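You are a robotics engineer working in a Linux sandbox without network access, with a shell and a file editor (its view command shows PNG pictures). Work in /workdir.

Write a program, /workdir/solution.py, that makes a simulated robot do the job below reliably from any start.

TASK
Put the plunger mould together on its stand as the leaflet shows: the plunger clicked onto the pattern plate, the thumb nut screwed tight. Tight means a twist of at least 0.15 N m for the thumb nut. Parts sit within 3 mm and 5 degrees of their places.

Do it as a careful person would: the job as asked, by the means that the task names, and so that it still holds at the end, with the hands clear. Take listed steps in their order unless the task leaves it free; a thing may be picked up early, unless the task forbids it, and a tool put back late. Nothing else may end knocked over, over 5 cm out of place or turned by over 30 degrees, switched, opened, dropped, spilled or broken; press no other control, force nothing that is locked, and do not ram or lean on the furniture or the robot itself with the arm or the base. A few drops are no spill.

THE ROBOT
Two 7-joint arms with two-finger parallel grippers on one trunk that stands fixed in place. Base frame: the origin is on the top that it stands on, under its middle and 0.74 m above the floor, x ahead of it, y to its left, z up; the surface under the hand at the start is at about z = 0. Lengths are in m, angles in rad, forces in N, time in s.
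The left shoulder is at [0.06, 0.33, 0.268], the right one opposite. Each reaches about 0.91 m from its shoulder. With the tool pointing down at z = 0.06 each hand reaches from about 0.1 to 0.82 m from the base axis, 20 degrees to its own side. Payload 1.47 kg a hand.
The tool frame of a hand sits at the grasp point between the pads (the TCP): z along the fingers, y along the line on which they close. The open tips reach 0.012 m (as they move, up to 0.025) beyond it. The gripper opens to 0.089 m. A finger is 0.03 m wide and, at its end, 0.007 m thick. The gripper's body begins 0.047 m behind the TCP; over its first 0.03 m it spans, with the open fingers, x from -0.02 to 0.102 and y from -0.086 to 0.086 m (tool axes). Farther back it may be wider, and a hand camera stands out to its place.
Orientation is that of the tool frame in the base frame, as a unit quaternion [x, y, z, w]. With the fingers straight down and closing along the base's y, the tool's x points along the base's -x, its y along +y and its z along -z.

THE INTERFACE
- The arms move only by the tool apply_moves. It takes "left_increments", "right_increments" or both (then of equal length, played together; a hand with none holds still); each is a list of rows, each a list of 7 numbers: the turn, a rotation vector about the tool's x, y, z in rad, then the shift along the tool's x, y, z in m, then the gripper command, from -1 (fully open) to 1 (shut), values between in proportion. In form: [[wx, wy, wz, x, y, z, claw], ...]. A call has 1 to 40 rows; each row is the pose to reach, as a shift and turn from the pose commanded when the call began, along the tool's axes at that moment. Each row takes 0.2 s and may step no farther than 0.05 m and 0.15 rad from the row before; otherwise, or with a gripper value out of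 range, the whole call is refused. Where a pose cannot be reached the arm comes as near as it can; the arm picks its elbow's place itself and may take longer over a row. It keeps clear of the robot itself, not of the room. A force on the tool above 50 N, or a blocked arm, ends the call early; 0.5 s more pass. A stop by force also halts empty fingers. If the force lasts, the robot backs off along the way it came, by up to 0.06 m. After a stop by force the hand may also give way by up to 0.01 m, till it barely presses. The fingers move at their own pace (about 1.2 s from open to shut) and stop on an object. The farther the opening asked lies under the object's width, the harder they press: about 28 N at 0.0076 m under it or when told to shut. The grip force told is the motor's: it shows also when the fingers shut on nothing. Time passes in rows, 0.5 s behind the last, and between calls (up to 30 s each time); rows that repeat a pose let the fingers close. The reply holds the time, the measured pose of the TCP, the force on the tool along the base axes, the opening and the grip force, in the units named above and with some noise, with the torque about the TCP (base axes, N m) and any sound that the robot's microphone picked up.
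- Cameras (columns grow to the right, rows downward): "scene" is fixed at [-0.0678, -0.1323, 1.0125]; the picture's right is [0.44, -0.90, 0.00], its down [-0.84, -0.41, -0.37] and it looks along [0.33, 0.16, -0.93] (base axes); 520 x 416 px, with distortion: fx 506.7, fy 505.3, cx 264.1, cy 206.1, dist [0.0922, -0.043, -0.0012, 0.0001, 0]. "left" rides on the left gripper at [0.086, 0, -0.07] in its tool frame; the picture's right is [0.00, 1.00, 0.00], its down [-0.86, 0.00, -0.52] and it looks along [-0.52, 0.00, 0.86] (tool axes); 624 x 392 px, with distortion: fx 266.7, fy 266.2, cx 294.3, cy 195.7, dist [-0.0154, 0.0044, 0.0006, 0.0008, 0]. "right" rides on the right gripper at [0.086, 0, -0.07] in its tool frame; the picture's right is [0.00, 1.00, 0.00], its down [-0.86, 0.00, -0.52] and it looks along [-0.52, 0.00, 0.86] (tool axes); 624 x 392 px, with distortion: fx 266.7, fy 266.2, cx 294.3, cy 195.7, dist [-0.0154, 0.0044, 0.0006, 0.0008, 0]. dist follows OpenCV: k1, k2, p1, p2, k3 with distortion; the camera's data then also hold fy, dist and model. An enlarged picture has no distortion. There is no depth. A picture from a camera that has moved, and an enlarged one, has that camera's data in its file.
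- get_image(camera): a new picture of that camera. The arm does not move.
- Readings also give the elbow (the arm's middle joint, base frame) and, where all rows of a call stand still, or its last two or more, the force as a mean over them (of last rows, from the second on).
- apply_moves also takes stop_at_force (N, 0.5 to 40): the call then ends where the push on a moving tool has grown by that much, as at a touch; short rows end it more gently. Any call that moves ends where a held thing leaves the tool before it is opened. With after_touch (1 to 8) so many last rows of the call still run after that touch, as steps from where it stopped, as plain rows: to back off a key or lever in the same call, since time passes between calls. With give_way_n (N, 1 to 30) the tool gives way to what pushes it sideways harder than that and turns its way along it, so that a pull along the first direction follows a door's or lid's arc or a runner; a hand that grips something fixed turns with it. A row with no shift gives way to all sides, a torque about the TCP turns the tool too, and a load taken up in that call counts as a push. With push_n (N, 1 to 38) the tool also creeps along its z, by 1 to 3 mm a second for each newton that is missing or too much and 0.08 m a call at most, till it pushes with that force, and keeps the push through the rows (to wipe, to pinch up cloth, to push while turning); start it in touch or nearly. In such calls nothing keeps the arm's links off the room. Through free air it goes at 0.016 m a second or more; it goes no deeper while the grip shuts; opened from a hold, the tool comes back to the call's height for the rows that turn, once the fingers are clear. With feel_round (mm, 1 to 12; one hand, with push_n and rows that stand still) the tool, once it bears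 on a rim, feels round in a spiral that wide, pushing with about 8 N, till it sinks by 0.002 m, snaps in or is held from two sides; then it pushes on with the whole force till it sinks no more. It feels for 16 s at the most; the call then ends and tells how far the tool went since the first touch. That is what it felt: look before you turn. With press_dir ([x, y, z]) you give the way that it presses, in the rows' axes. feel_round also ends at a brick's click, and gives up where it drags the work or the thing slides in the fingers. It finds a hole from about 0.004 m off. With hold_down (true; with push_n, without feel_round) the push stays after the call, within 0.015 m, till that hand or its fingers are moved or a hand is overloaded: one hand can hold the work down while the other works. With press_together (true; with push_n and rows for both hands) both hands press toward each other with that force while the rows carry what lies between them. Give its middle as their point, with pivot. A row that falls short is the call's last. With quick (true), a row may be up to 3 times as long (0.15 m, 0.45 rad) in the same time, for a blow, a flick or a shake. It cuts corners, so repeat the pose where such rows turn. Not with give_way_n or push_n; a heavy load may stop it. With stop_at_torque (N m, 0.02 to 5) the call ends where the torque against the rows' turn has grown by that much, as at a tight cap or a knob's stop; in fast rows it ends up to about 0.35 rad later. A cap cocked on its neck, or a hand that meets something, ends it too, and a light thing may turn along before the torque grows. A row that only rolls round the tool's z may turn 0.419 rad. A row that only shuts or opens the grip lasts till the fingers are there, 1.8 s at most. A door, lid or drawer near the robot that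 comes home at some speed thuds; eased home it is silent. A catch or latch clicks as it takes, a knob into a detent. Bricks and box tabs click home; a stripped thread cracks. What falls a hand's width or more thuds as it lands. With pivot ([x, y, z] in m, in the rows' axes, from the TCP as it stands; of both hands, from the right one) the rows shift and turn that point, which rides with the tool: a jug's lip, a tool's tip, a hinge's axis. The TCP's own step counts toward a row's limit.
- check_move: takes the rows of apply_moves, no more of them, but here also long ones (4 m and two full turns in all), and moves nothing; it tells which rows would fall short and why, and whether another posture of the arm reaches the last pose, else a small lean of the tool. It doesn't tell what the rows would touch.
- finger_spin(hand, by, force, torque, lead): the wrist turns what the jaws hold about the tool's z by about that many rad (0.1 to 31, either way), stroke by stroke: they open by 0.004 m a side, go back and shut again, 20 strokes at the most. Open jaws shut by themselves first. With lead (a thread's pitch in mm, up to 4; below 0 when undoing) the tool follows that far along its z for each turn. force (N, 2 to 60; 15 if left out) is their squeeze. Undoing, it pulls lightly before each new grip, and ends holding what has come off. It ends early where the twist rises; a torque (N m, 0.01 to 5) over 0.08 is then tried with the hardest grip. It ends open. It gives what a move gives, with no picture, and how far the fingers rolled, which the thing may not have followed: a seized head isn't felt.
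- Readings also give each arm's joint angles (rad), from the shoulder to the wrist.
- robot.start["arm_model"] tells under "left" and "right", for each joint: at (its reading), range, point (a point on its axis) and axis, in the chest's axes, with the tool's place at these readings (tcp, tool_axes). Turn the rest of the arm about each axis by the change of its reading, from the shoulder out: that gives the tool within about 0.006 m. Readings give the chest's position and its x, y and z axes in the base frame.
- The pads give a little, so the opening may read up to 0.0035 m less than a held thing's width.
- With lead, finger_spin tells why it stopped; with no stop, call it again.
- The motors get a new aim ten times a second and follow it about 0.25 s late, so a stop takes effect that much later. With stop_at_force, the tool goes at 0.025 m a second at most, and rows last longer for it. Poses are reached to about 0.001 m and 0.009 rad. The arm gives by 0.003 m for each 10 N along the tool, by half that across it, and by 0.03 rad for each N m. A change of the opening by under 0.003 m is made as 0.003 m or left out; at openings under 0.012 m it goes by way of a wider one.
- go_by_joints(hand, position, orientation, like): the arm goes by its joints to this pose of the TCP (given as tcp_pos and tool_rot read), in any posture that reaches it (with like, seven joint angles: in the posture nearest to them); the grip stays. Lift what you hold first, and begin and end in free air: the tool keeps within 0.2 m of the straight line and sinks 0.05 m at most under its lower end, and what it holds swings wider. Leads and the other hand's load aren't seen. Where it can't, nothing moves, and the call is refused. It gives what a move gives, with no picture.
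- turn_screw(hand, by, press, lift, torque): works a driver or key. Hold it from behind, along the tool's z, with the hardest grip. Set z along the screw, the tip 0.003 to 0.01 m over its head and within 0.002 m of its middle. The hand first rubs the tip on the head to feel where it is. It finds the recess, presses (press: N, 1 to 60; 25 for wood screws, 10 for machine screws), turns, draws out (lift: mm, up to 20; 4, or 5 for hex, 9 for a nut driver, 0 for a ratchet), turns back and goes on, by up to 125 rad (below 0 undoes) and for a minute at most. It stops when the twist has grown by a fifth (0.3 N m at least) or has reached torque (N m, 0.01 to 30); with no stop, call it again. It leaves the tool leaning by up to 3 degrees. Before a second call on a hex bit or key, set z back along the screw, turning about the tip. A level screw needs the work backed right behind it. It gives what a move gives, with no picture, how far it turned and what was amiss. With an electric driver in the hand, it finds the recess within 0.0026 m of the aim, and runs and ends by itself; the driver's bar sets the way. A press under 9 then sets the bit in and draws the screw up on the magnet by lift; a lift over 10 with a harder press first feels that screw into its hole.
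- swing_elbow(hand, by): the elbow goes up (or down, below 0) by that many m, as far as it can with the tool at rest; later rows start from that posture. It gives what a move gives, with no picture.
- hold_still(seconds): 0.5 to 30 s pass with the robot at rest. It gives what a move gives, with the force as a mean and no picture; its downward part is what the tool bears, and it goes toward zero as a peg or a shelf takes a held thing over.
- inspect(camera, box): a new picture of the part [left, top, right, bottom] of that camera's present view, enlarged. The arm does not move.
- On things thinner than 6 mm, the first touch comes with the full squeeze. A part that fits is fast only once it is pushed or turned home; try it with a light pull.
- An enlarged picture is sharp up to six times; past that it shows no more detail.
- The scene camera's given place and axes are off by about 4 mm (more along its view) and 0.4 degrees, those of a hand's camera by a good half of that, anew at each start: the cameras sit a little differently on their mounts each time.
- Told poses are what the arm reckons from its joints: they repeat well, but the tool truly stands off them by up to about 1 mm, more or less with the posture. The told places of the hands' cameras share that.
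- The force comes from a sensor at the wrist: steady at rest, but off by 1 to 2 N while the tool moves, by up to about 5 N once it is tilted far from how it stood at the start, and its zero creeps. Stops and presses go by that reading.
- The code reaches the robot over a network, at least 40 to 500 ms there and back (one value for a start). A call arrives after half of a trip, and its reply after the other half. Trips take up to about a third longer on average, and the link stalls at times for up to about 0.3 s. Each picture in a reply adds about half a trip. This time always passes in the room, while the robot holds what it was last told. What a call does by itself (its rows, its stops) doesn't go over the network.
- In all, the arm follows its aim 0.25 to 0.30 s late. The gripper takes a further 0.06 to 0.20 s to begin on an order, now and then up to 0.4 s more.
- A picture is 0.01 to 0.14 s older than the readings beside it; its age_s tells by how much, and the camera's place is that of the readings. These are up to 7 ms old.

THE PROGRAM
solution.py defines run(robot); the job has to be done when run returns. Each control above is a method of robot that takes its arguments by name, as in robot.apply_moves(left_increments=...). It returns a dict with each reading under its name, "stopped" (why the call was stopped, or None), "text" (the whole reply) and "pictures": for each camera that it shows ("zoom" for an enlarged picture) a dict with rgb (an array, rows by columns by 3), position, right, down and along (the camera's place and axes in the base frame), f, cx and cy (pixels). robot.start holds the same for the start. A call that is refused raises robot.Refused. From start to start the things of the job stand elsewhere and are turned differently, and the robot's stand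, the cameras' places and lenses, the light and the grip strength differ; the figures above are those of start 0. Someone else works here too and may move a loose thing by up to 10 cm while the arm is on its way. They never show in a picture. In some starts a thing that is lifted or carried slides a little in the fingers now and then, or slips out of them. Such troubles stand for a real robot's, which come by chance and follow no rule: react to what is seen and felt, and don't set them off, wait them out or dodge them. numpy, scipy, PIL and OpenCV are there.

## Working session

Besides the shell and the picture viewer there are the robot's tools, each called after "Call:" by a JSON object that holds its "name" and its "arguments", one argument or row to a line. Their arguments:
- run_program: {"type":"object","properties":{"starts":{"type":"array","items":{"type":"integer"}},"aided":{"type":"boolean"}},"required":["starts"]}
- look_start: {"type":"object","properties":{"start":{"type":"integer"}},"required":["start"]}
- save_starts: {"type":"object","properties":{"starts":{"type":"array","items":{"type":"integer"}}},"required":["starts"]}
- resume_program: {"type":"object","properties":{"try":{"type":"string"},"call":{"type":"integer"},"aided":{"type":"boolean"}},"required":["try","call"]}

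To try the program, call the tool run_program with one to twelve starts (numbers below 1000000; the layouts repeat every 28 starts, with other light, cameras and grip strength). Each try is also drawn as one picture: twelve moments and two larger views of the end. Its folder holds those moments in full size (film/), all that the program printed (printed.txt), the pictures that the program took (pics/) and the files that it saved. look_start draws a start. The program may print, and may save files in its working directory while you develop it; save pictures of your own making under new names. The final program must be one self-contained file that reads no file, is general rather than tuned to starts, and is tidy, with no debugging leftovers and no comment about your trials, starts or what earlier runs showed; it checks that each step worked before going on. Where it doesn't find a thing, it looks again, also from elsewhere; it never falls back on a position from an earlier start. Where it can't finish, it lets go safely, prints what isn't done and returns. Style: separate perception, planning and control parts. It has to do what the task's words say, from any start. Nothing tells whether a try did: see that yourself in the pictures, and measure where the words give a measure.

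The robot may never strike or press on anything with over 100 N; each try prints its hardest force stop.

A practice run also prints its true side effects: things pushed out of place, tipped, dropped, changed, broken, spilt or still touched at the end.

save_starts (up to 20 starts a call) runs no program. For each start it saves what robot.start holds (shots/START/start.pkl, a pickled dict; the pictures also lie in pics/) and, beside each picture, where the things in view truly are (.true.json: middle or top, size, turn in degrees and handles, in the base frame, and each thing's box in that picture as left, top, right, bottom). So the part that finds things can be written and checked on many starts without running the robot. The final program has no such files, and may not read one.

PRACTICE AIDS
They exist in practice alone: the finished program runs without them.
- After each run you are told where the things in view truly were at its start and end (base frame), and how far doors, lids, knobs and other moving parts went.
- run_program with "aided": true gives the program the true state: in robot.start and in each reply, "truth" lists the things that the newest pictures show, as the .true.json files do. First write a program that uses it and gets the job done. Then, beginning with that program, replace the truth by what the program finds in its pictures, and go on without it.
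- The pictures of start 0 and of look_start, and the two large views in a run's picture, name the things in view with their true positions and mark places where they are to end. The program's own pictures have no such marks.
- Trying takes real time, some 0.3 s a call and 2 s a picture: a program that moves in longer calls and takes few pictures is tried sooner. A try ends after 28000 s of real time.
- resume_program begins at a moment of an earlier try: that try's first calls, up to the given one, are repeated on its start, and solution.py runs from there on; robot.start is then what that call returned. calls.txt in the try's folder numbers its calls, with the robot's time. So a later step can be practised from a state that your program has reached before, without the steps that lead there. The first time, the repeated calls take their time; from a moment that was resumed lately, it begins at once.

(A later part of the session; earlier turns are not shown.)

```bash
cd /workdir; cat src/30_kin.py src/35_plan.py
```

```text
# =============================================================================
# Planning: the robot's body, the free room, paths and grips
# =============================================================================

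FULL_GAP = 0.089
STRETCHED = 0.7     # the elbow's angle below which the arm is too nearly straight to work
# Capsules (link, end, end, radius) of the right arm with all joints at zero, from its foot.
LINKS = (
    (0, (0, 0, .03), (0, 0, .16), .05), (1, (0, 0, .21), (0, 0, .267), .05),
    (2, (0, -.01, .267), (0, .06, .267), .05), (2, (0, .07, .3), (0, .07, .36), .047),
    (2, (0, .03, .38), (0, 0, .39), .047), (3, (0, 0, .43), (.0525, 0, .56), .047),
    (4, (.0525, -.035, .56), (.0525, -.065, .56), .045), (4, (.03, -.065, .59), (-.025, -.06, .65), .043),
    (4, (-.025, -.02, .665), (-.025, 0, .76), .042), (5, (-.025, -.03, .795), (-.025, -.06, .83), .037),
    (5, (-.025, -.06, .867), (-.025, -.06, .9035), .037), (6, (-.025, 0, .9035), (-.101, 0, .9035), .041),
    (6, (-.101, 0, .94), (-.101, 0, .975), .041))
# Balls (x, y, z, radius) of the gripper's body and camera in the tool frame.
HAND_BODY = (
    (0, 0, -.135, .043), (0, .045, -.165, .018), (0, -.045, -.165, .018),
    (0, .03, -.105, .032), (0, -.03, -.105, .032), (0, .035, -.068, .023), (0, -.035, -.068, .023),
    (0, 0, -.068, .023), (-.04, .015, -.102, .025), (-.04, -.015, -.102, .025),
    (.05, 0, -.115, .02), (.072, 0, -.098, .02), (.09, 0, -.077, .027))
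# Capsules (end, end, radius) of the mast between the arms.
MAST = (((0, 0, -.03), (0, 0, .02), .052), ((0, 0, .04), (0, 0, .09), .035), ((-.08, 0, .12), (-.08, 0, .12), .03),
        ((-.08, .012, .1), (.07, .012, .1), .017), ((-.08, -.012, .1), (.07, -.012, .1), .017),
        ((0, 0, .1), (-.12, 0, .7), .025), ((-.13, 0, .8), (-.13, 0, .8), .11))


def finger_reach(gap):
    """How far the fingertips reach beyond the TCP at an opening."""
    return np.sqrt(0.055 ** 2 - (gap / 2 - 0.0089) ** 2) - 0.03


def finger_balls(gap):
    """Balls (x, y, z, radius) of the fingers and their knuckles in the tool frame."""
    tip, half = finger_reach(gap), gap / 2
    one = [(x, half + .004, tip - back, .007) for x in (-.009, 0, .009) for back in (.007, .019)]
    one += [(x, half + .007, tip - .034, .011) for x in (-.006, .006)]
    one += [(0, half + .013, tip - .055, .018), (0, half + .022, tip - .076, .021)]
    return np.array(one + [(x, -y, z, r) for x, y, z, r in one])


class Chain:
    """The kinematics of one arm, and the balls that stand for its links."""

    def __init__(self, start, hand):
        model = start["arm_model"][hand]
        chest = pose(np.transpose(start["chest axes"]), start["chest position"])
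        self.limits = np.array(model["range"])
        self.limits[3, 0] = STRETCHED
        self.points = carry(chest, model["point"])
        self.axes = unit(np.array(model["axis"]) @ chest[:3, :3].T)
        tool = chest @ pose(np.transpose(model["tool_axes"]), model["tcp"])
        to_zero = self.frames(-np.array(model["at"]))
        self.points = carry(to_zero[:7], self.points[:, None])[:, 0]
        self.axes = np.einsum("kij,kj->ki", to_zero[:7, :3, :3], self.axes)
        self.tool_at_zero = to_zero[7] @ tool
        self.foot = self.points[0] * (1, 1, 0)
        self.sense = np.sign(self.axes[0, 2])
        balls = [(link, *(point * (1, self.sense, 1) + self.foot), radius) for link, a, b, radius in LINKS
                 for point in np.linspace(a, b, 1 + int(np.ceil(norm(np.subtract(a, b)) / 0.045)))]
        self.ball_links = np.array([ball[0] for ball in balls])
        self.link_balls = np.array([ball[1:] for ball in balls])

    def frames(self, joints):
        """How each link has moved away from its place at zero: (..., 8, 4, 4)."""
        skew = np.cross(np.eye(3), self.axes[:, None])
        angle = joints[..., None, None]
        steps = np.zeros(joints.shape + (4, 4))
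        steps[..., :3, :3] = np.eye(3) + np.sin(angle) * skew + (1 - np.cos(angle)) * (skew @ skew)
        steps[..., :3, 3] = self.points - (steps[..., :3, :3] @ self.points[..., None])[..., 0]
        steps[..., 3, 3] = 1
        frames = np.empty(joints.shape[:-1] + (8, 4, 4))
        frames[..., 0, :, :] = np.eye(4)
        for i in range(7):
            frames[..., i + 1, :, :] = frames[..., i, :, :] @ steps[..., i, :, :]
        return frames

    def tool(self, joints):
        return self.frames(joints)[..., 7, :, :] @ self.tool_at_zero

    def balls(self, joints, tool_balls):
        """Centres (..., n, 3) and radii (n) of the links' balls, followed by those given in the tool frame."""
        frames = self.frames(joints)
        own = frames[..., self.ball_links, :3, :]
        links = (own[..., :3] @ self.link_balls[:, :3, None])[..., 0] + own[..., 3]
        hand = carry(frames[..., 7, :, :] @ self.tool_at_zero, tool_balls[:, :3])
        return np.concatenate([links, hand], -2), np.r_[self.link_balls[:, 3], tool_balls[:, 3]]

    def slack(self, joints):
        """The least distance of any joint from its limits."""
        return np.minimum(joints - self.limits[:, 0], self.limits[:, 1] - joints).min(-1)

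    def solve(self, targets, joints, elbow=None, rounds=8):
        """Postures (n, 7) near the given ones that reach the targets, and whether they do.

        With elbow, the elbow is also drawn that far aside of the arm's upright plane.
        """
        joints = np.array(joints, float)
        aside = unit(np.cross(Z, self.wrist(targets) - self.foot))
        for i in range(rounds + 1):
            frames = self.frames(joints)
            tool = frames[:, 7] @ self.tool_at_zero
            points = (frames[:, :7, :3, :3] @ self.points[..., None])[..., 0] + frames[:, :7, :3, 3]
            axes = (frames[:, :7, :3, :3] @ self.axes[..., None])[..., 0]
            twist = np.cross(np.swapaxes(tool[:, :3, :3], 1, 2), np.swapaxes(targets[:, :3, :3], 1, 2)).sum(1) / 2
            miss = np.c_[place_of(targets) - place_of(tool), 0.3 * twist]
            if i == rounds:
                break
            rates = np.concatenate([np.cross(axes, place_of(tool)[:, None] - points), 0.3 * axes], -1)
            if elbow is not None and i < rounds - 4:
                swing = np.einsum("nkj,nj->nk", np.cross(axes, points[:, 3:4] - points), aside) * (np.arange(7) < 3)
                rates = np.concatenate([rates, 0.5 * swing[..., None]], -1)
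                miss = np.c_[miss, 0.5 * (elbow - np.sum((points[:, 3] - self.foot) * aside, -1))]
            gram = np.swapaxes(rates, 1, 2) @ rates + (2e-5 + 0.02 * np.sum(miss ** 2, -1))[:, None, None] * np.eye(miss.shape[1])
            step = (rates @ np.linalg.solve(gram, miss[..., None]))[..., 0]
            joints += step / np.maximum(1, np.abs(step).max(-1, keepdims=True) / 0.5)
        aligned = np.einsum("nij,nij->n", tool[:, :3, :3], targets[:, :3, :3]) > 2.9
        return joints, aligned & (norm(miss) < 5e-4)

    def wrist(self, targets):
        return place_of(targets) - 0.247 * axis_of(targets)

    def postures(self, targets, elbows=(0, -.07, .07, -.14, .14, -.2, .2)):
        """All sorts of postures for the targets: (index of the target, joints)."""
        offset = self.wrist(targets) - self.foot
        bearing = np.arctan2(offset[:, 1], offset[:, 0]) * self.sense
        bends = (1.1, -0.7) if axis_of(targets)[:, 2].max() > -0.8 else (1.1,)
        index, elbow, bend = np.array(list(itertools.product(range(len(targets)), elbows, bends))).T
        index = index.astype(int)
        seeds = np.zeros((len(index), 7))
        seeds[:, 0], seeds[:, 3], seeds[:, 5] = bearing[index], 1.9, bend
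        seeds[:, 1] = np.clip(2.5 * (norm(offset[index, :2]) - 0.38), -0.9, 0.9)
        seeds[:, 1] += 0.15 * np.sign(seeds[:, 1])
        roll = inverse(self.tool(seeds)) @ targets[index]
        seeds[:, 6] = self.sense * np.arctan2(roll[:, 1, 0] - roll[:, 0, 1], roll[:, 0, 0] + roll[:, 1, 1])
        joints, reached = self.solve(targets[index], seeds, elbow, rounds=18)
        joints = wrap(joints)
        return index[reached], joints[reached]



NO_BALLS = np.zeros((0, 4))

def balls_along(capsules, spacing):
    return np.array([(*point, radius) for a, b, radius in capsules
                     for point in np.linspace(a, b, 1 + int(np.ceil(norm(np.subtract(a, b)) / (spacing * radius))))])


def balls_of(thing):
    """Balls (x, y, z, radius) that fill a thing."""
    kind = thing.kind
    if kind.sides:
        size = min(kind.sides[1], 0.013)
        balls = [(x, y, kind.height / 2, 1.15 * size) for x in np.linspace(size - kind.sides[0], kind.sides[0] - size, 5)
                 for y in np.unique(np.linspace(size - kind.sides[1], kind.sides[1] - size, 3))]
    else:
        balls = []
        for (radius, low), (_, high) in itertools.pairwise(kind.outline):
            size = min(radius, max((high - low) / 2, 0.007))
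            if high - low > 0.003:
                heights = np.linspace(low, high, 2 * int(np.ceil((high - low) / size / 1.5)) + 1)[1::2]
                count = 1 if size > 0.9 * radius else int(np.ceil(4 * (radius - size) / size)) + 3
                balls += [(*point, size) for height in heights for point in circle(radius - size, height, count)]
    balls = np.array(balls)
    return np.c_[carry(thing.frame, balls[:, :3]), balls[:, 3]]


def posts_of(thing):
    """Upright cylinders (x, y, radius, top) on the table that cover a thing."""
    if thing.kind.sides or 0.3 < thing.tilt < np.pi - 0.3:
        top = 0.03 if thing.kind is BLOCK else 0
        return [(x, y, radius, max(z + radius, top)) for x, y, z, radius in balls_of(thing)]
    return [(*piece.mean(0)[:2], norm(piece[:, :2] - piece.mean(0)[:2]).max(), piece[:, 2].max()) for piece in thing.pieces()]


def gaps_between(centres, radii, balls):
    """The least gap of each stack of balls (n, k, 3) to the other balls."""
    square = np.sum(centres ** 2, -1)[..., None] + np.sum(balls[:, :3] ** 2, -1) - 2 * centres @ balls[:, :3].T
    return (np.sqrt(np.maximum(square, 0)) - radii[:, None] - balls[:, 3]).min((1, 2))


class Room:
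    """Tells how clear postures of one arm are, with its opening and load, of all that it must not touch."""

    def __init__(self, chain, table, things, gap=FULL_GAP, load=None, other_arm=NO_BALLS):
        self.chain, self.table = chain, table
        self.posts = np.array([post for thing in things for post in posts_of(thing)] + [(0, 0, 0, 0)])
        self.tool_balls = np.vstack([HAND_BODY, finger_balls(gap)] + ([] if load is None else [balls_of(load)]))
        other_foot = chain.foot * (1, -1, 1)
        column = [(other_foot, other_foot + 0.14 * Z, 0.09), (other_foot + 0.2 * Z, other_foot + 0.28 * Z, 0.075)]
        self.robot = np.vstack([balls_along(MAST, 0.9) + (0, 0, 0, 0.012), other_arm, balls_along(column, 0.5)])
        links = np.r_[chain.ball_links, np.full(len(self.tool_balls), 7)]
        self.moving = links >= 2
        self.bulky = np.arange(len(links)) < len(chain.ball_links) + len(HAND_BODY)
        self.pairs = np.nonzero((links[None] - links[:, None] >= 3) & (links[None] >= 5))
        self.pair_berths = np.array([0.04, 0.018, 0.018, 0.008, 0.008])[links[self.pairs[0]]]

    def gaps(self, joints):
        """For postures (n, 7): the gaps to spare toward the things, toward the table top, and toward all else."""
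        if len(joints) > 200:
            return np.concatenate([self.gaps(part) for part in np.array_split(joints, len(joints) // 100)], 1)
        centres, radii = self.chain.balls(joints, self.tool_balls)
        a, b = self.pairs
        rest = [(norm(centres[:, a] - centres[:, b]) - radii[a] - radii[b] - self.pair_berths).min(1)]
        centres, radii, bulky = centres[:, self.moving], radii[self.moving], self.bulky[self.moving]
        rest += [gaps_between(centres, radii, self.robot), (self.table.easel_distance(centres) - radii).min(1) - 0.015]
        rest += [(distance + (0.01 if wall else 0.2) - centres @ normal - radii).min(1) for normal, distance, wall in self.table.edges]
        rest += [(centres[..., 2] - radii)[:, bulky].min(1) - 0.006]
        aside = np.hypot(centres[..., :1] - self.posts[:, 0], centres[..., 1:2] - self.posts[:, 1]) - self.posts[:, 2]
        over = centres[..., 2:] - self.posts[:, 3]
        things = (np.hypot(np.maximum(aside, 0), np.maximum(over, 0)).min(2) - radii - 0.004 * bulky).min(1) - 0.002
        return np.array([things, (centres[..., 2] - radii).min(1), np.min(rest, 0)])

    def travel_gap(self, joints):
        """The gap to spare on the move, when the table and its things get a wider berth."""
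        return (self.gaps(joints) - [[0.012], [0.025], [0]]).min(0)

    def clear_between(self, a, b, least):
        centres, _ = self.chain.balls(np.linspace(a, b, 5), self.tool_balls)
        steps = 2 + int(norm(np.diff(centres, axis=0)).max(1).sum() / 0.012)
        postures = np.linspace(a, b, steps + 1)[1:-1]
        return self.travel_gap(postures[steps // 2 % 6::6] if steps > 12 else postures).min() >= least and (
            steps <= 12 or self.travel_gap(postures).min() >= least)


def joint_distance(a, b):
    return norm((a - b) * (1, 1, 0.8, 0.8, 0.6, 0.6, 0.25))


def resting_postures(chain):
    """Postures with the hand high and pointing down, all round the arm's foot."""
    spots = [shift(chain.foot + reach * heading(bearing) + height * Z) @ turn(Z * bearing) @ turn(Y * np.pi)
             for reach in (0.22, 0.3, 0.4) for bearing in np.radians(np.arange(-160, 161, 20)) for height in (0.22, 0.32, 0.45)]
    _, joints = chain.postures(np.array(spots), (0, -0.1, 0.1))
    return joints[chain.slack(joints) > 0.15]


def find_path(room, start, goal, resting, random):
    """Postures from start to goal with clear straight joint moves between them, or None."""
    chain = room.chain
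    ends = np.array([start, goal])
    if room.gaps(ends[1:]).min() < -0.002:
        return None
    allowed = np.minimum(room.travel_gap(ends) - 0.002, 0)
    lifted, reached = chain.solve(np.concatenate([shift(Z * rise) @ chain.tool(ends) for rise in (0.04, 0.08, 0.14, 0.2)]),
                                  np.tile(ends, (4, 1)))
    lifted = lifted[reached]
    rolled = [np.c_[lifted[:, :6], np.full(len(lifted), end[6])] for end in ends]
    for count in (0, 40, 150, 400):
        share = random.random((2 * count, 1))
        between = start + share * (goal - start)
        loose = between[:count] + random.normal(size=(count, 7)) * random.uniform(0.1, 0.8, (count, 1))
        high = np.c_[resting[random.integers(len(resting), size=count), :6], between[count:, 6]]
        nodes = np.vstack([lifted, *rolled, loose, high])
        nodes = np.vstack([ends, nodes[(chain.slack(nodes) > 0.05) & (room.travel_gap(nodes) > 0.01)]])
        lengths = joint_distance(nodes[:, None], nodes[None]) + 0.15
        checked = set()
        while len(checked) < 30 + 2 * count:
            _, before = dijkstra(lengths, indices=1, return_predecessors=True)
            if before[0] < 0:
                break
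            route = [0]
            while route[-1] != 1:
                route.append(before[route[-1]])
            for a, b in itertools.pairwise(route):
                if (a, b) not in checked:
                    checked.add((a, b))
                    if not room.clear_between(nodes[a], nodes[b], min(allowed[0] * (a == 0), allowed[1] * (b == 1))):
                        lengths[a, b] = lengths[b, a] = 0
                        break
            else:
                return nodes[route]
    return None
```

```bash
cd /workdir; cat src/40_sites.py
```

```text
@dataclass(frozen=True)
class Grip:
    """A way to take a part between the pads, which close across its axis."""
    slant: float        # degrees between the fingers and its axis; below 0 the camera is toward its top
    height: float       # the point on its axis that the pads take
    width: float
    cost: float = 0.0

    @property
    def opening(self):
        return min(self.width + 0.016, FULL_GAP)

    def tool_in_part(self, part):
        """The tool's pose in the part's frame, with the fingers' lower corner just off the table."""
        tilt = part.rest
        lean = wrap(np.radians(abs(self.slant)) - tilt)
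        room = place_of(part.kind.resting((0, 0), 0, tilt))[2] + self.height * np.cos(tilt) - 0.002
        across = np.clip(0.5 * room / max(abs(np.sin(lean)), 1e-6), 0.0045, 0.015)
        inset = min((room - across * abs(np.sin(lean))) / max(np.cos(lean), 0.1), 0.014)
        flip = 1 if self.slant >= 0 else -1
        pads = shift([-flip * np.sign(lean) * (0.015 - across), 0, inset - finger_reach(self.width)])
        return shift(Z * self.height) @ turn(Y * (np.pi - np.radians(abs(self.slant)))) @ turn(Z * np.pi * (flip < 0)) @ pads

    def load(self, part):
        """The part in the tool frame, when taken as it rests."""
        return Thing(part.kind, inverse(self.tool_in_part(part)))


def grips(height, width, *slants):
    """Grips at the slants to either side, dearer in the order given."""
    return tuple(Grip(side * slant, height, width, 0.8 * rank) for rank, slant in enumerate(slants) for side in ((1, -1) if slant else (1,)))


# The grips that put a part on the mould, and further ones that only move it or stand it up.
FITTING_GRIPS = {
    PLATE: grips(0.008, 0.047, 0, 12, 22), PLUNGER: grips(0.06, 0.010, 0), BARREL: (Grip(30, 0.056, 0.055), Grip(-30, 0.056, 0.055, 1.5)),
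    SPRING: grips(0.036, 0.0156, 0, 15, 30), COLLAR: grips(0.007, 0.024, 0, 12, 22), HANDLE: grips(0.009, 0.022, 0),
    NUT: grips(0.014, 0.0265, 0)}
MOVING_GRIPS = {
    STAND: grips(0.042, 0.045, 0, 20, 40), PLATE: grips(0.008, 0.047, 35),
    PLUNGER: grips(0.05, 0.010, 47, 65, 80, 102, 125) + tuple(replace(grip, cost=1.0) for grip in grips(0.072, 0.010, 58)),
    BARREL: grips(0.056, 0.055, 0) + grips(0.045, 0.055, 45, 65), SPRING: grips(0.03, 0.0156, 45, 65),
    COLLAR: grips(0.007, 0.024, 35), HANDLE: grips(0.009, 0.022, 15, 30), NUT: grips(0.012, 0.0265, 15, 30)}
GRIPS = {kind: FITTING_GRIPS.get(kind, ()) + further for kind, further in MOVING_GRIPS.items()}
YAWS = np.radians(np.arange(0, 360, 15))
STROKE = np.pi / 2      # how far the wrist rolls at a time to turn the nut, or at most to match the handle to its square


def turns_of(part):
    """The part in each yaw that looks the same and leaves the same side up."""
    count = 2 if part.kind.sides else 24 if part.rest in (UPRIGHT, UPSIDE_DOWN) else 1
    return [Thing(part.kind, part.frame @ turn(Z * 2 * np.pi * k / count)) for k in range(count)]


def layings(kind, spot, tilt):
    """The ways, other than its turns, in which a part can rest at a spot with a tilt."""
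    count, span = (4, np.pi) if kind.sides else (1, 0) if tilt in (UPRIGHT, UPSIDE_DOWN) else (8, 2 * np.pi)
    return [Thing(kind, kind.resting(spot, span * k / count, tilt)) for k in range(count)]


def looking_at(tool, point, sight):
    """The tool's pose, shifted so that the point lies at sight in its frame."""
    return pose(tool[:3, :3], point - tool[:3, :3] @ sight)


def placing(load, goal, tool):
    """The tool's pose that has the load, given in its frame, at the goal. A round load's yaw is left as in tool."""
    if load.kind.sides:
        return goal.frame @ inverse(load.frame)
    tool = turn(np.cross(axis_of(tool @ load.frame), axis_of(goal.frame))) @ tool
    return shift(goal.middle - load.moved(tool).middle) @ tool


def corners_of(thing):
    return np.concatenate(thing.pieces())


def line_to_part(part, tool, lift):
    """The poses to look at a part from, to hover over it and to take it."""
    nearest = ((corners_of(part) - part.middle) @ axis_of(tool)).min()
    look = looking_at(tool, part.middle, np.array([0.005, 0, 0.07 - nearest]))
    look[2, 3] = max(look[2, 3], tool[2, 3] + lift + 0.02)
    return np.array([look, shift(Z * lift) @ tool, tool])


def line_to_seat(part, tool, top, gap):
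    """The poses to look past the load at the mould's top from, to hover over it and to let go of the part."""
    load = carry(inverse(tool), corners_of(part)) - place_of(CAMERA)
    depth = load[:, 2].max() + 0.04
    sight = place_of(CAMERA) + (max(np.max(load[:, 0] / load[:, 2]) * depth + 0.03, -0.05), 0, depth)
    fingertips = carry(tool, [(x, 0, finger_reach(gap)) for x in (-0.015, 0.015)])[:, 2].min()
    seat = place_of(part.frame)[2]
    rise = max(top[2] + 0.012 - seat, max(top[2], seat + part.kind.height) + 0.016 - fingertips)
    return np.array([looking_at(tool, top, sight), shift(Z * rise) @ tool, tool])


def line_to_handle(handle, slant):
    """The poses in which a hand comes up to the handle's end from the side, and holds it clear of the nut."""
    lean = np.radians(abs(slant))
    corner = np.array([-0.016, 0, HANDLE.height - 0.001 - 0.014 / np.tan(lean)])
    flip = 1 if slant > 0 else -1
    tool = (handle.frame @ shift(corner) @ turn(Y * (np.pi - lean)) @ turn(Z * np.pi * (flip < 0))
            @ shift([flip * 0.015, 0, -finger_reach(0.022)]))
    back = handle.frame[:3, 0] * -1
    return np.array([shift(0.065 * back + 0.015 * Z) @ tool, shift(0.03 * back) @ tool, tool])


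@dataclass(frozen=True, eq=False)
class Site:
    """A line of tool poses to a part, the first to look from and the last to act at, and the postures along it."""
    hand: str
    part: Thing
    poses: np.ndarray
    postures: np.ndarray
    cost: float


def follow_lines(lines, travel_room, leg_rooms, now, roll):
    """The ways in which an arm can follow lines of poses (n, 3, 4, 4): (index of the line, postures, cost).

    Each of the two legs has its room. At the end the wrist rolls on by roll.
    """
    chain = travel_room.chain
    index, joints = chain.postures(lines[:, 0])
    keep = chain.slack(joints) > 0.15
    if keep.any():
        keep[keep] = travel_room.travel_gap(joints[keep]) > 0
    index, trail = index[keep], joints[keep][:, None]
    cost = 0.15 * joint_distance(trail[:, 0], now)
    worst = np.ones((3, len(index)))
    stops = [(room, lines[:, leg] + share * (lines[:, leg + 1] - lines[:, leg]))
             for leg, room in enumerate(leg_rooms) for share in (1 / 3, 2 / 3, 1)]
    stops += [(leg_rooms[-1], lines[:, -1] @ turn(Z * angle)) for angle in np.linspace(0, roll, 1 + int(np.ceil(roll / 0.4)))[1:]]
    for room, targets in stops:
        if not len(index):
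            return []
        joints, reached = chain.solve(targets[index], trail[:, -1], rounds=5)
        things, top, rest = room.gaps(joints)
        slack, stride = chain.slack(joints), joint_distance(joints, trail[:, -1])
        keep = reached & (things > 0) & (top > -0.002) & (rest > 0) & (slack > 0.15) & (stride < 0.45)
        worst = np.minimum(worst, [things / 0.012, rest / 0.05, slack / 0.6])[:, keep]
        index, trail, cost = index[keep], np.concatenate([trail, joints[:, None]], 1)[keep], (cost + 2 * stride ** 2)[keep]
    cost = cost + 3 * ((1 - worst) ** 2).sum(0) + 0.15 * np.abs(trail[:, -1, 4]) + 0.3 * (np.abs(trail[:, -1, 5]) < 0.25)
    return list(zip(index, trail, cost))


@dataclass(eq=False)
class Body:
    """An arm as it stands."""
    chain: Chain
    joints: np.ndarray
    gap: float
    load: Thing = None      # in the tool frame

    def balls(self, joints=None, fingers=True):
        """Balls (x, y, z, radius) that fill it, as it stands or in all the given postures."""
        tool_balls = [HAND_BODY] + [finger_balls(self.gap)] * fingers + ([balls_of(self.load)] if self.load else [])
        centres, radii = self.chain.balls(np.atleast_2d(self.joints if joints is None else joints), np.vstack(tool_balls))
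        return np.c_[centres.reshape(-1, 3), np.tile(radii, len(centres))]

    def berth(self, joints=None, hand=0.02, fingers=True):
        """Its balls, grown by what the other arm has to keep away from its links and from its hand."""
        balls = self.balls(joints, fingers).reshape(1 if joints is None else len(joints), -1, 4)
        balls[..., 3] += np.where(np.arange(balls.shape[1]) < len(self.chain.ball_links), 0.03, hand)
        return balls.reshape(-1, 4)


@dataclass(eq=False)
class World:
    """What stands where: the loose things, and the stand with the parts put on it so far; both by their kind."""
    table: Table
    loose: dict
    mould: dict

    def things(self):
        return [*self.loose.values(), *self.mould.values()]

    def top(self):
        """The highest point on the mould's axis."""
        highest = max(self.mould.values(), key=lambda part: part.top[2])
        return highest.top

    def shift_mould(self, by, but=None):
        self.mould = {kind: part if kind is but else part.moved(shift(by)) for kind, part in self.mould.items()}

    def off_centre(self):
        """How far the parts stand aside of the stand's axis."""
        return (self.top() - self.mould[STAND].top) * (1, 1, 0)

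    def is_over_mould(self, part):
        return bool(self.mould) and part.frame[2, 3] > 0.01 and norm((part.middle - self.top())[:2]) < 0.02

    def lift(self, part):
        """How far a part has to go straight up to be free."""
        return max(0.03, self.top()[2] + 0.015 - part.frame[2, 3]) if self.is_over_mould(part) else 0.03

    def seated(self, kind, yaw=0.0):
        """A part where it belongs."""
        return Thing(kind, shift([*self.top()[:2], SEAT[kind]]) @ turn(Z * yaw))


@dataclass(frozen=True)
class Transfer:
    """One hand takes a part at one site and leaves it at another: on the mould, or on the table for now."""
    grip: Grip
    pick: Site
    drop: Site
    final: bool

    @property
    def cost(self):
        return self.grip.cost + self.pick.cost + self.drop.cost


def other(hand):
    return HANDS[hand == HANDS[0]]


def cheapest(options):
    return min(options, key=lambda option: option.cost, default=None)


class Planner:
    """Chooses hands, grips, sites and paths."""
    EASY = 6.0      # a transfer that costs no more is taken without looking for a way by the table

    def __init__(self, bodies, world):
        self.bodies, self.world = bodies, world
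        self.resting = {hand: resting_postures(body.chain) for hand, body in bodies.items()}
        self.random = np.random.default_rng(0)
        self.failed = []        # sites at which something went wrong

    # ---- Paths ----

    def room(self, hand, other_arm=None):
        """The room of an arm as it is, beside the other arm as that is or beside the given balls."""
        body = self.bodies[hand]
        other_arm = self.bodies[other(hand)].berth() if other_arm is None else other_arm
        return Room(body.chain, self.world.table, self.world.things(), body.gap, body.load, other_arm)

    def path(self, hand, goal):
        """Postures that lead an arm to a goal, past the other arm; or None."""
        return find_path(self.room(hand), self.bodies[hand].joints, goal, self.resting[hand], self.random)

    def retreats(self, hand, postures):
        """Postures in which an arm is out of the way of the other arm's postures, the nearest first."""
        body, busy = self.bodies[hand], self.bodies[other(hand)]
        if gaps_between(body.balls()[None, :, :3], body.balls()[:, 3], busy.balls(postures))[0] > 0.07:
            return [body.joints]
        options = np.array([body.joints] + [np.r_[joints[:6], roll] for joints in self.resting[hand] for roll in (-1.6, 1.6)])
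        gap = self.room(hand, busy.berth(postures)).travel_gap(options)
        gap = np.where(self.room(hand).travel_gap(options) > 0, gap, -1)
        cost = joint_distance(options, body.joints) - 40 * np.minimum(gap, 0.06)
        return [options[i] for i in np.argsort(cost) if gap[i] > 0][:12:3]

    def lookouts(self, hand):
        """High postures over the table, in a random order, in which the wrist can roll all the way round."""
        postures = self.random.permutation(self.resting[hand])
        places = place_of(self.bodies[hand].chain.tool(postures))
        over = (places[:, 2] > 0.3) & (places[:, 0] > 0.15) & (self.world.table.beyond(places) < -0.1)
        return (joints for joints in postures[over] if self.can_roll(hand, joints))

    def can_roll(self, hand, joints):
        return self.room(hand).travel_gap(np.array([np.r_[joints[:6], roll] for roll in np.linspace(-3, 3, 13)])).min() > 0

    def is_clear(self, hand):
        """Whether a hand is clear of the table and its things."""
        things, top, _ = self.room(hand).gaps(self.bodies[hand].joints[None])
        return things[0] > 0.008 and top[0] > 0.02

    # ---- Sites ----

    def sites(self, hand, parts, lines, gap, touched, load=None, roll=0.0, other_arm=NO_BALLS):
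        """The sites at which a hand can work along one of the lines to the parts, the easiest first."""
        def room(without, carried):
            things = [thing for thing in self.world.things() if thing.kind not in without]
            return Room(self.bodies[hand].chain, self.world.table, things, gap, carried, other_arm)

        ways = follow_lines(np.array(lines), room([parts[0].kind], load), (room(touched, load), room(touched, None)),
                            self.bodies[hand].joints, roll)
        failed = [site.postures[-1] for site in self.failed if site.hand == hand]
        return sorted((Site(hand, parts[i], lines[i], trail, cost + sum(2.5 * (joint_distance(trail, joints).min() < 0.3) for joints in failed))
                       for i, trail, cost in ways), key=lambda site: site.cost)

    def part_sites(self, hand, parts, load, grip):
        """Where a hand has one of the parts in its fingers as the load: to take it from there, or to put it there."""
        touched = (load.kind, *self.world.mould) if self.world.is_over_mould(parts[0]) else (load.kind,)
        lines = [line_to_part(part, part.frame @ inverse(load.frame), self.world.lift(part)) for part in parts]
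        return self.sites(hand, parts, lines, grip.opening, touched, load)

    def picks(self, part, ways):
        """The best site for each of the ways (hand, grip) that can take a part: (grip, site), the easiest first."""
        found = [(grip, site) for hand, grip in ways if abs(np.radians(abs(grip.slant)) - part.rest) < 1.1
                 for site in self.part_sites(hand, turns_of(part), grip.load(part), grip)[:1]]
        return sorted(found, key=lambda pick: pick[0].cost + pick[1].cost)

    def seats(self, kind):
        """The best site for each way (hand, grip) that can put a part on the mould."""
        found, parts = {}, [self.world.seated(kind, yaw) for yaw in YAWS]
        for hand, grip in itertools.product(HANDS, FITTING_GRIPS[kind]):
            load = grip.load(parts[0])
            lines = [line_to_seat(part, part.frame @ inverse(load.frame), self.world.top(), grip.opening) for part in parts]
            for site in self.sites(hand, parts, lines, grip.opening, (kind, *self.world.mould), load, STROKE * (kind in (HANDLE, NUT)))[:1]:
                found[hand, grip] = site
        return found

    def viewpoint(self, kind):
        """A site from which a hand sees a part on the mould, however high it hangs there."""
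        picks = self.picks(Thing(kind, shift(self.world.top())), itertools.product(HANDS, GRIPS[kind]))
        if not picks:
            raise Trouble("no hand can look at the mould")
        return picks[0]

    # ---- Moving parts ----

    def free_spots(self, kind, tilt, hands):
        """Places on the table with room for a part, the handiest for the hands first."""
        spots = np.array([(x, y, 0) for x in np.arange(0.0, 0.62, 0.02) for y in np.arange(-0.6, 0.6, 0.02)])
        posts = np.array([post for thing in self.world.things() if thing.kind is not kind for post in posts_of(thing)]
                         + [(0, 0, 0.1, 1)] + [(*body.chain.foot[:2], 0.12, 1) for body in self.bodies.values()])
        room = np.min([(norm(spots[:, None, :2] - posts[:, :2]) - posts[:, 2] - 0.3 * np.minimum(posts[:, 3], 0.1)).min(1),
                       self.world.table.easel_distance(spots) - 0.04, -self.world.table.beyond(spots) - 0.08], 0)
        room -= norm(corners_of(Thing(kind, kind.resting((0, 0), 0, tilt)))[:, :2]).max()
        cost = sum((norm(spots - self.bodies[hand].chain.foot) - 0.36) ** 2 for hand in hands) * 10 - 6 * np.minimum(room, 0.07)
        chosen = []
        for i in np.argsort(cost):
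            if room[i] > 0.012 and all(norm(spots[i] - spot) > 0.07 for spot in chosen):
                chosen.append(spots[i])
        return chosen[:10]

    def relay(self, part, picks, tilt, hands, onward_cost):
        """The best way to put a part down elsewhere with a tilt, counting what it costs to go on from there: (cost, way)."""
        best = (np.inf, None)
        for rank, spot in enumerate(self.free_spots(part.kind, tilt, hands) if picks else ()):
            for there in layings(part.kind, spot, tilt):
                if best[1] and (rank > 3 or best[0] < 2 * self.EASY):
                    return best
                ways = [Transfer(grip, pick, drop, False) for grip, pick in picks[:6] if abs(np.radians(abs(grip.slant)) - tilt) < 1.45
                        for drop in self.part_sites(pick.hand, turns_of(there), grip.load(part), grip)[:1]]
                if ways:
                    best = min(best, (cheapest(ways).cost + onward_cost(there), cheapest(ways)), key=lambda found: found[0])
        return best

    def transfer(self, part):
        """The next move that brings a part nearer to the mould.

        That is onto the mould if a hand can do that easily; else upright to where one can; else lying to where it can be
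        stood up; else it is a neighbour's move out of the way.
        """
        kind = part.kind
        seats = self.seats(kind)
        if not seats:
            raise Trouble(f"no hand can bring the {kind.name} to the mould")

        def fitting(thing):
            return cheapest(Transfer(grip, pick, seats[pick.hand, grip], True) for grip, pick in self.picks(thing, seats))

        def standing_cost(thing):
            ways = [(hand, grip) for hand in HANDS for grip in GRIPS[kind] if abs(grip.slant) <= 65]
            return min((grip.cost + pick.cost for grip, pick in self.picks(thing, ways)), default=np.inf)

        direct = fitting(part) if part.rest == UPRIGHT else None
        if direct and direct.cost < self.EASY:
            return direct
        picks = self.picks(part, itertools.product(HANDS, GRIPS[kind]))
        hands = [min(seats, key=lambda way: seats[way].cost + way[1].cost)[0]] + [pick.hand for _, pick in picks[:1]]
        cost, move = self.relay(part, picks, UPRIGHT, hands, lambda there: getattr(fitting(there), "cost", np.inf))
        if direct and direct.cost < cost + 2:
            return direct
        if not move and part.rest != UPRIGHT:
            move = self.relay(part, picks, min(kind.tilts, key=lambda tilt: abs(tilt - LYING)), hands, standing_cost)[1]
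        move = move or self.clearing(part)
        if not move:
            raise Trouble(f"no hand can take the {kind.name}")
        return move

    def clearing(self, part):
        """A move that takes the nearest other part away from one that is hemmed in, or None."""
        others = [thing for thing in self.world.loose.values() if thing.kind in PARTS and thing.kind is not part.kind]
        for thing in sorted(others, key=lambda thing: norm(thing.middle - part.middle)):
            if norm(thing.middle - part.middle) < 0.12:
                picks = self.picks(thing, itertools.product(HANDS, GRIPS[thing.kind]))
                move = self.relay(thing, picks, thing.rest, HANDS, lambda there: 100 * (norm(there.middle - part.middle) < 0.15))[1]
                if move:
                    return move
        return None

    def aside(self, hand, grip):
        """A site at which a hand can put its load down."""
        body = self.bodies[hand]
        kind, lean = body.load.kind, body.load.moved(body.chain.tool(body.joints)).tilt
        for tilt in sorted(kind.tilts, key=lambda rest: abs(rest - lean)):
            for spot in self.free_spots(kind, tilt, [hand]):
                for site in self.part_sites(hand, [part for there in layings(kind, spot, tilt) for part in turns_of(there)], body.load, grip)[:1]:
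                    return site
        raise Trouble(f"there is no room to put the {kind.name} down")

    # ---- Screwing ----

    def tightening(self, handle_yaw):
        """The sites of the hand that holds the handle and of the one that turns the nut; the handle may turn for them."""
        grip = FITTING_GRIPS[NUT][0]
        nuts = turns_of(self.world.mould[NUT])
        lines = [line_to_part(nut, nut.frame @ grip.tool_in_part(nut), 0.03) for nut in nuts]
        handles = [self.world.seated(HANDLE, handle_yaw + yaw) for yaw in YAWS]
        holds = [replace(site, cost=site.cost + dear + 0.3 * (abs(wrap(site.part.yaw - handle_yaw, np.pi)) > 0.01))
                 for hand in HANDS if self.sites(other(hand), nuts, lines, grip.opening, self.world.mould, None, STROKE)
                 for slant, dear in ((90, 0.1), (75, 0), (60, 0.3), (-90, 1))
                 for site in self.sites(hand, handles, [line_to_handle(handle, slant) for handle in handles], 0.04, self.world.mould)[:12]]
        best_cost, best, tried = np.inf, None, []
        for hold in sorted(holds, key=lambda site: site.cost):
            if hold.cost > best_cost - 1 or len(tried) > (15 if best else 60):
                break
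            if any(hold.hand == site.hand and joint_distance(hold.postures[-1], site.postures[-1]) < 0.35 for site in tried):
                continue
            tried.append(hold)
            holder = replace(self.bodies[hold.hand], gap=0.04, load=None).berth(hold.postures[::3], 0.008, fingers=False)
            for twist in self.sites(other(hold.hand), nuts, lines, grip.opening, self.world.mould, None, STROKE, holder)[:1]:
                if hold.cost + twist.cost < best_cost:
                    best_cost, best = hold.cost + twist.cost, (hold, twist)
        if best is None:
            raise Trouble("the two hands cannot reach the handle and the nut together")
        return best
```

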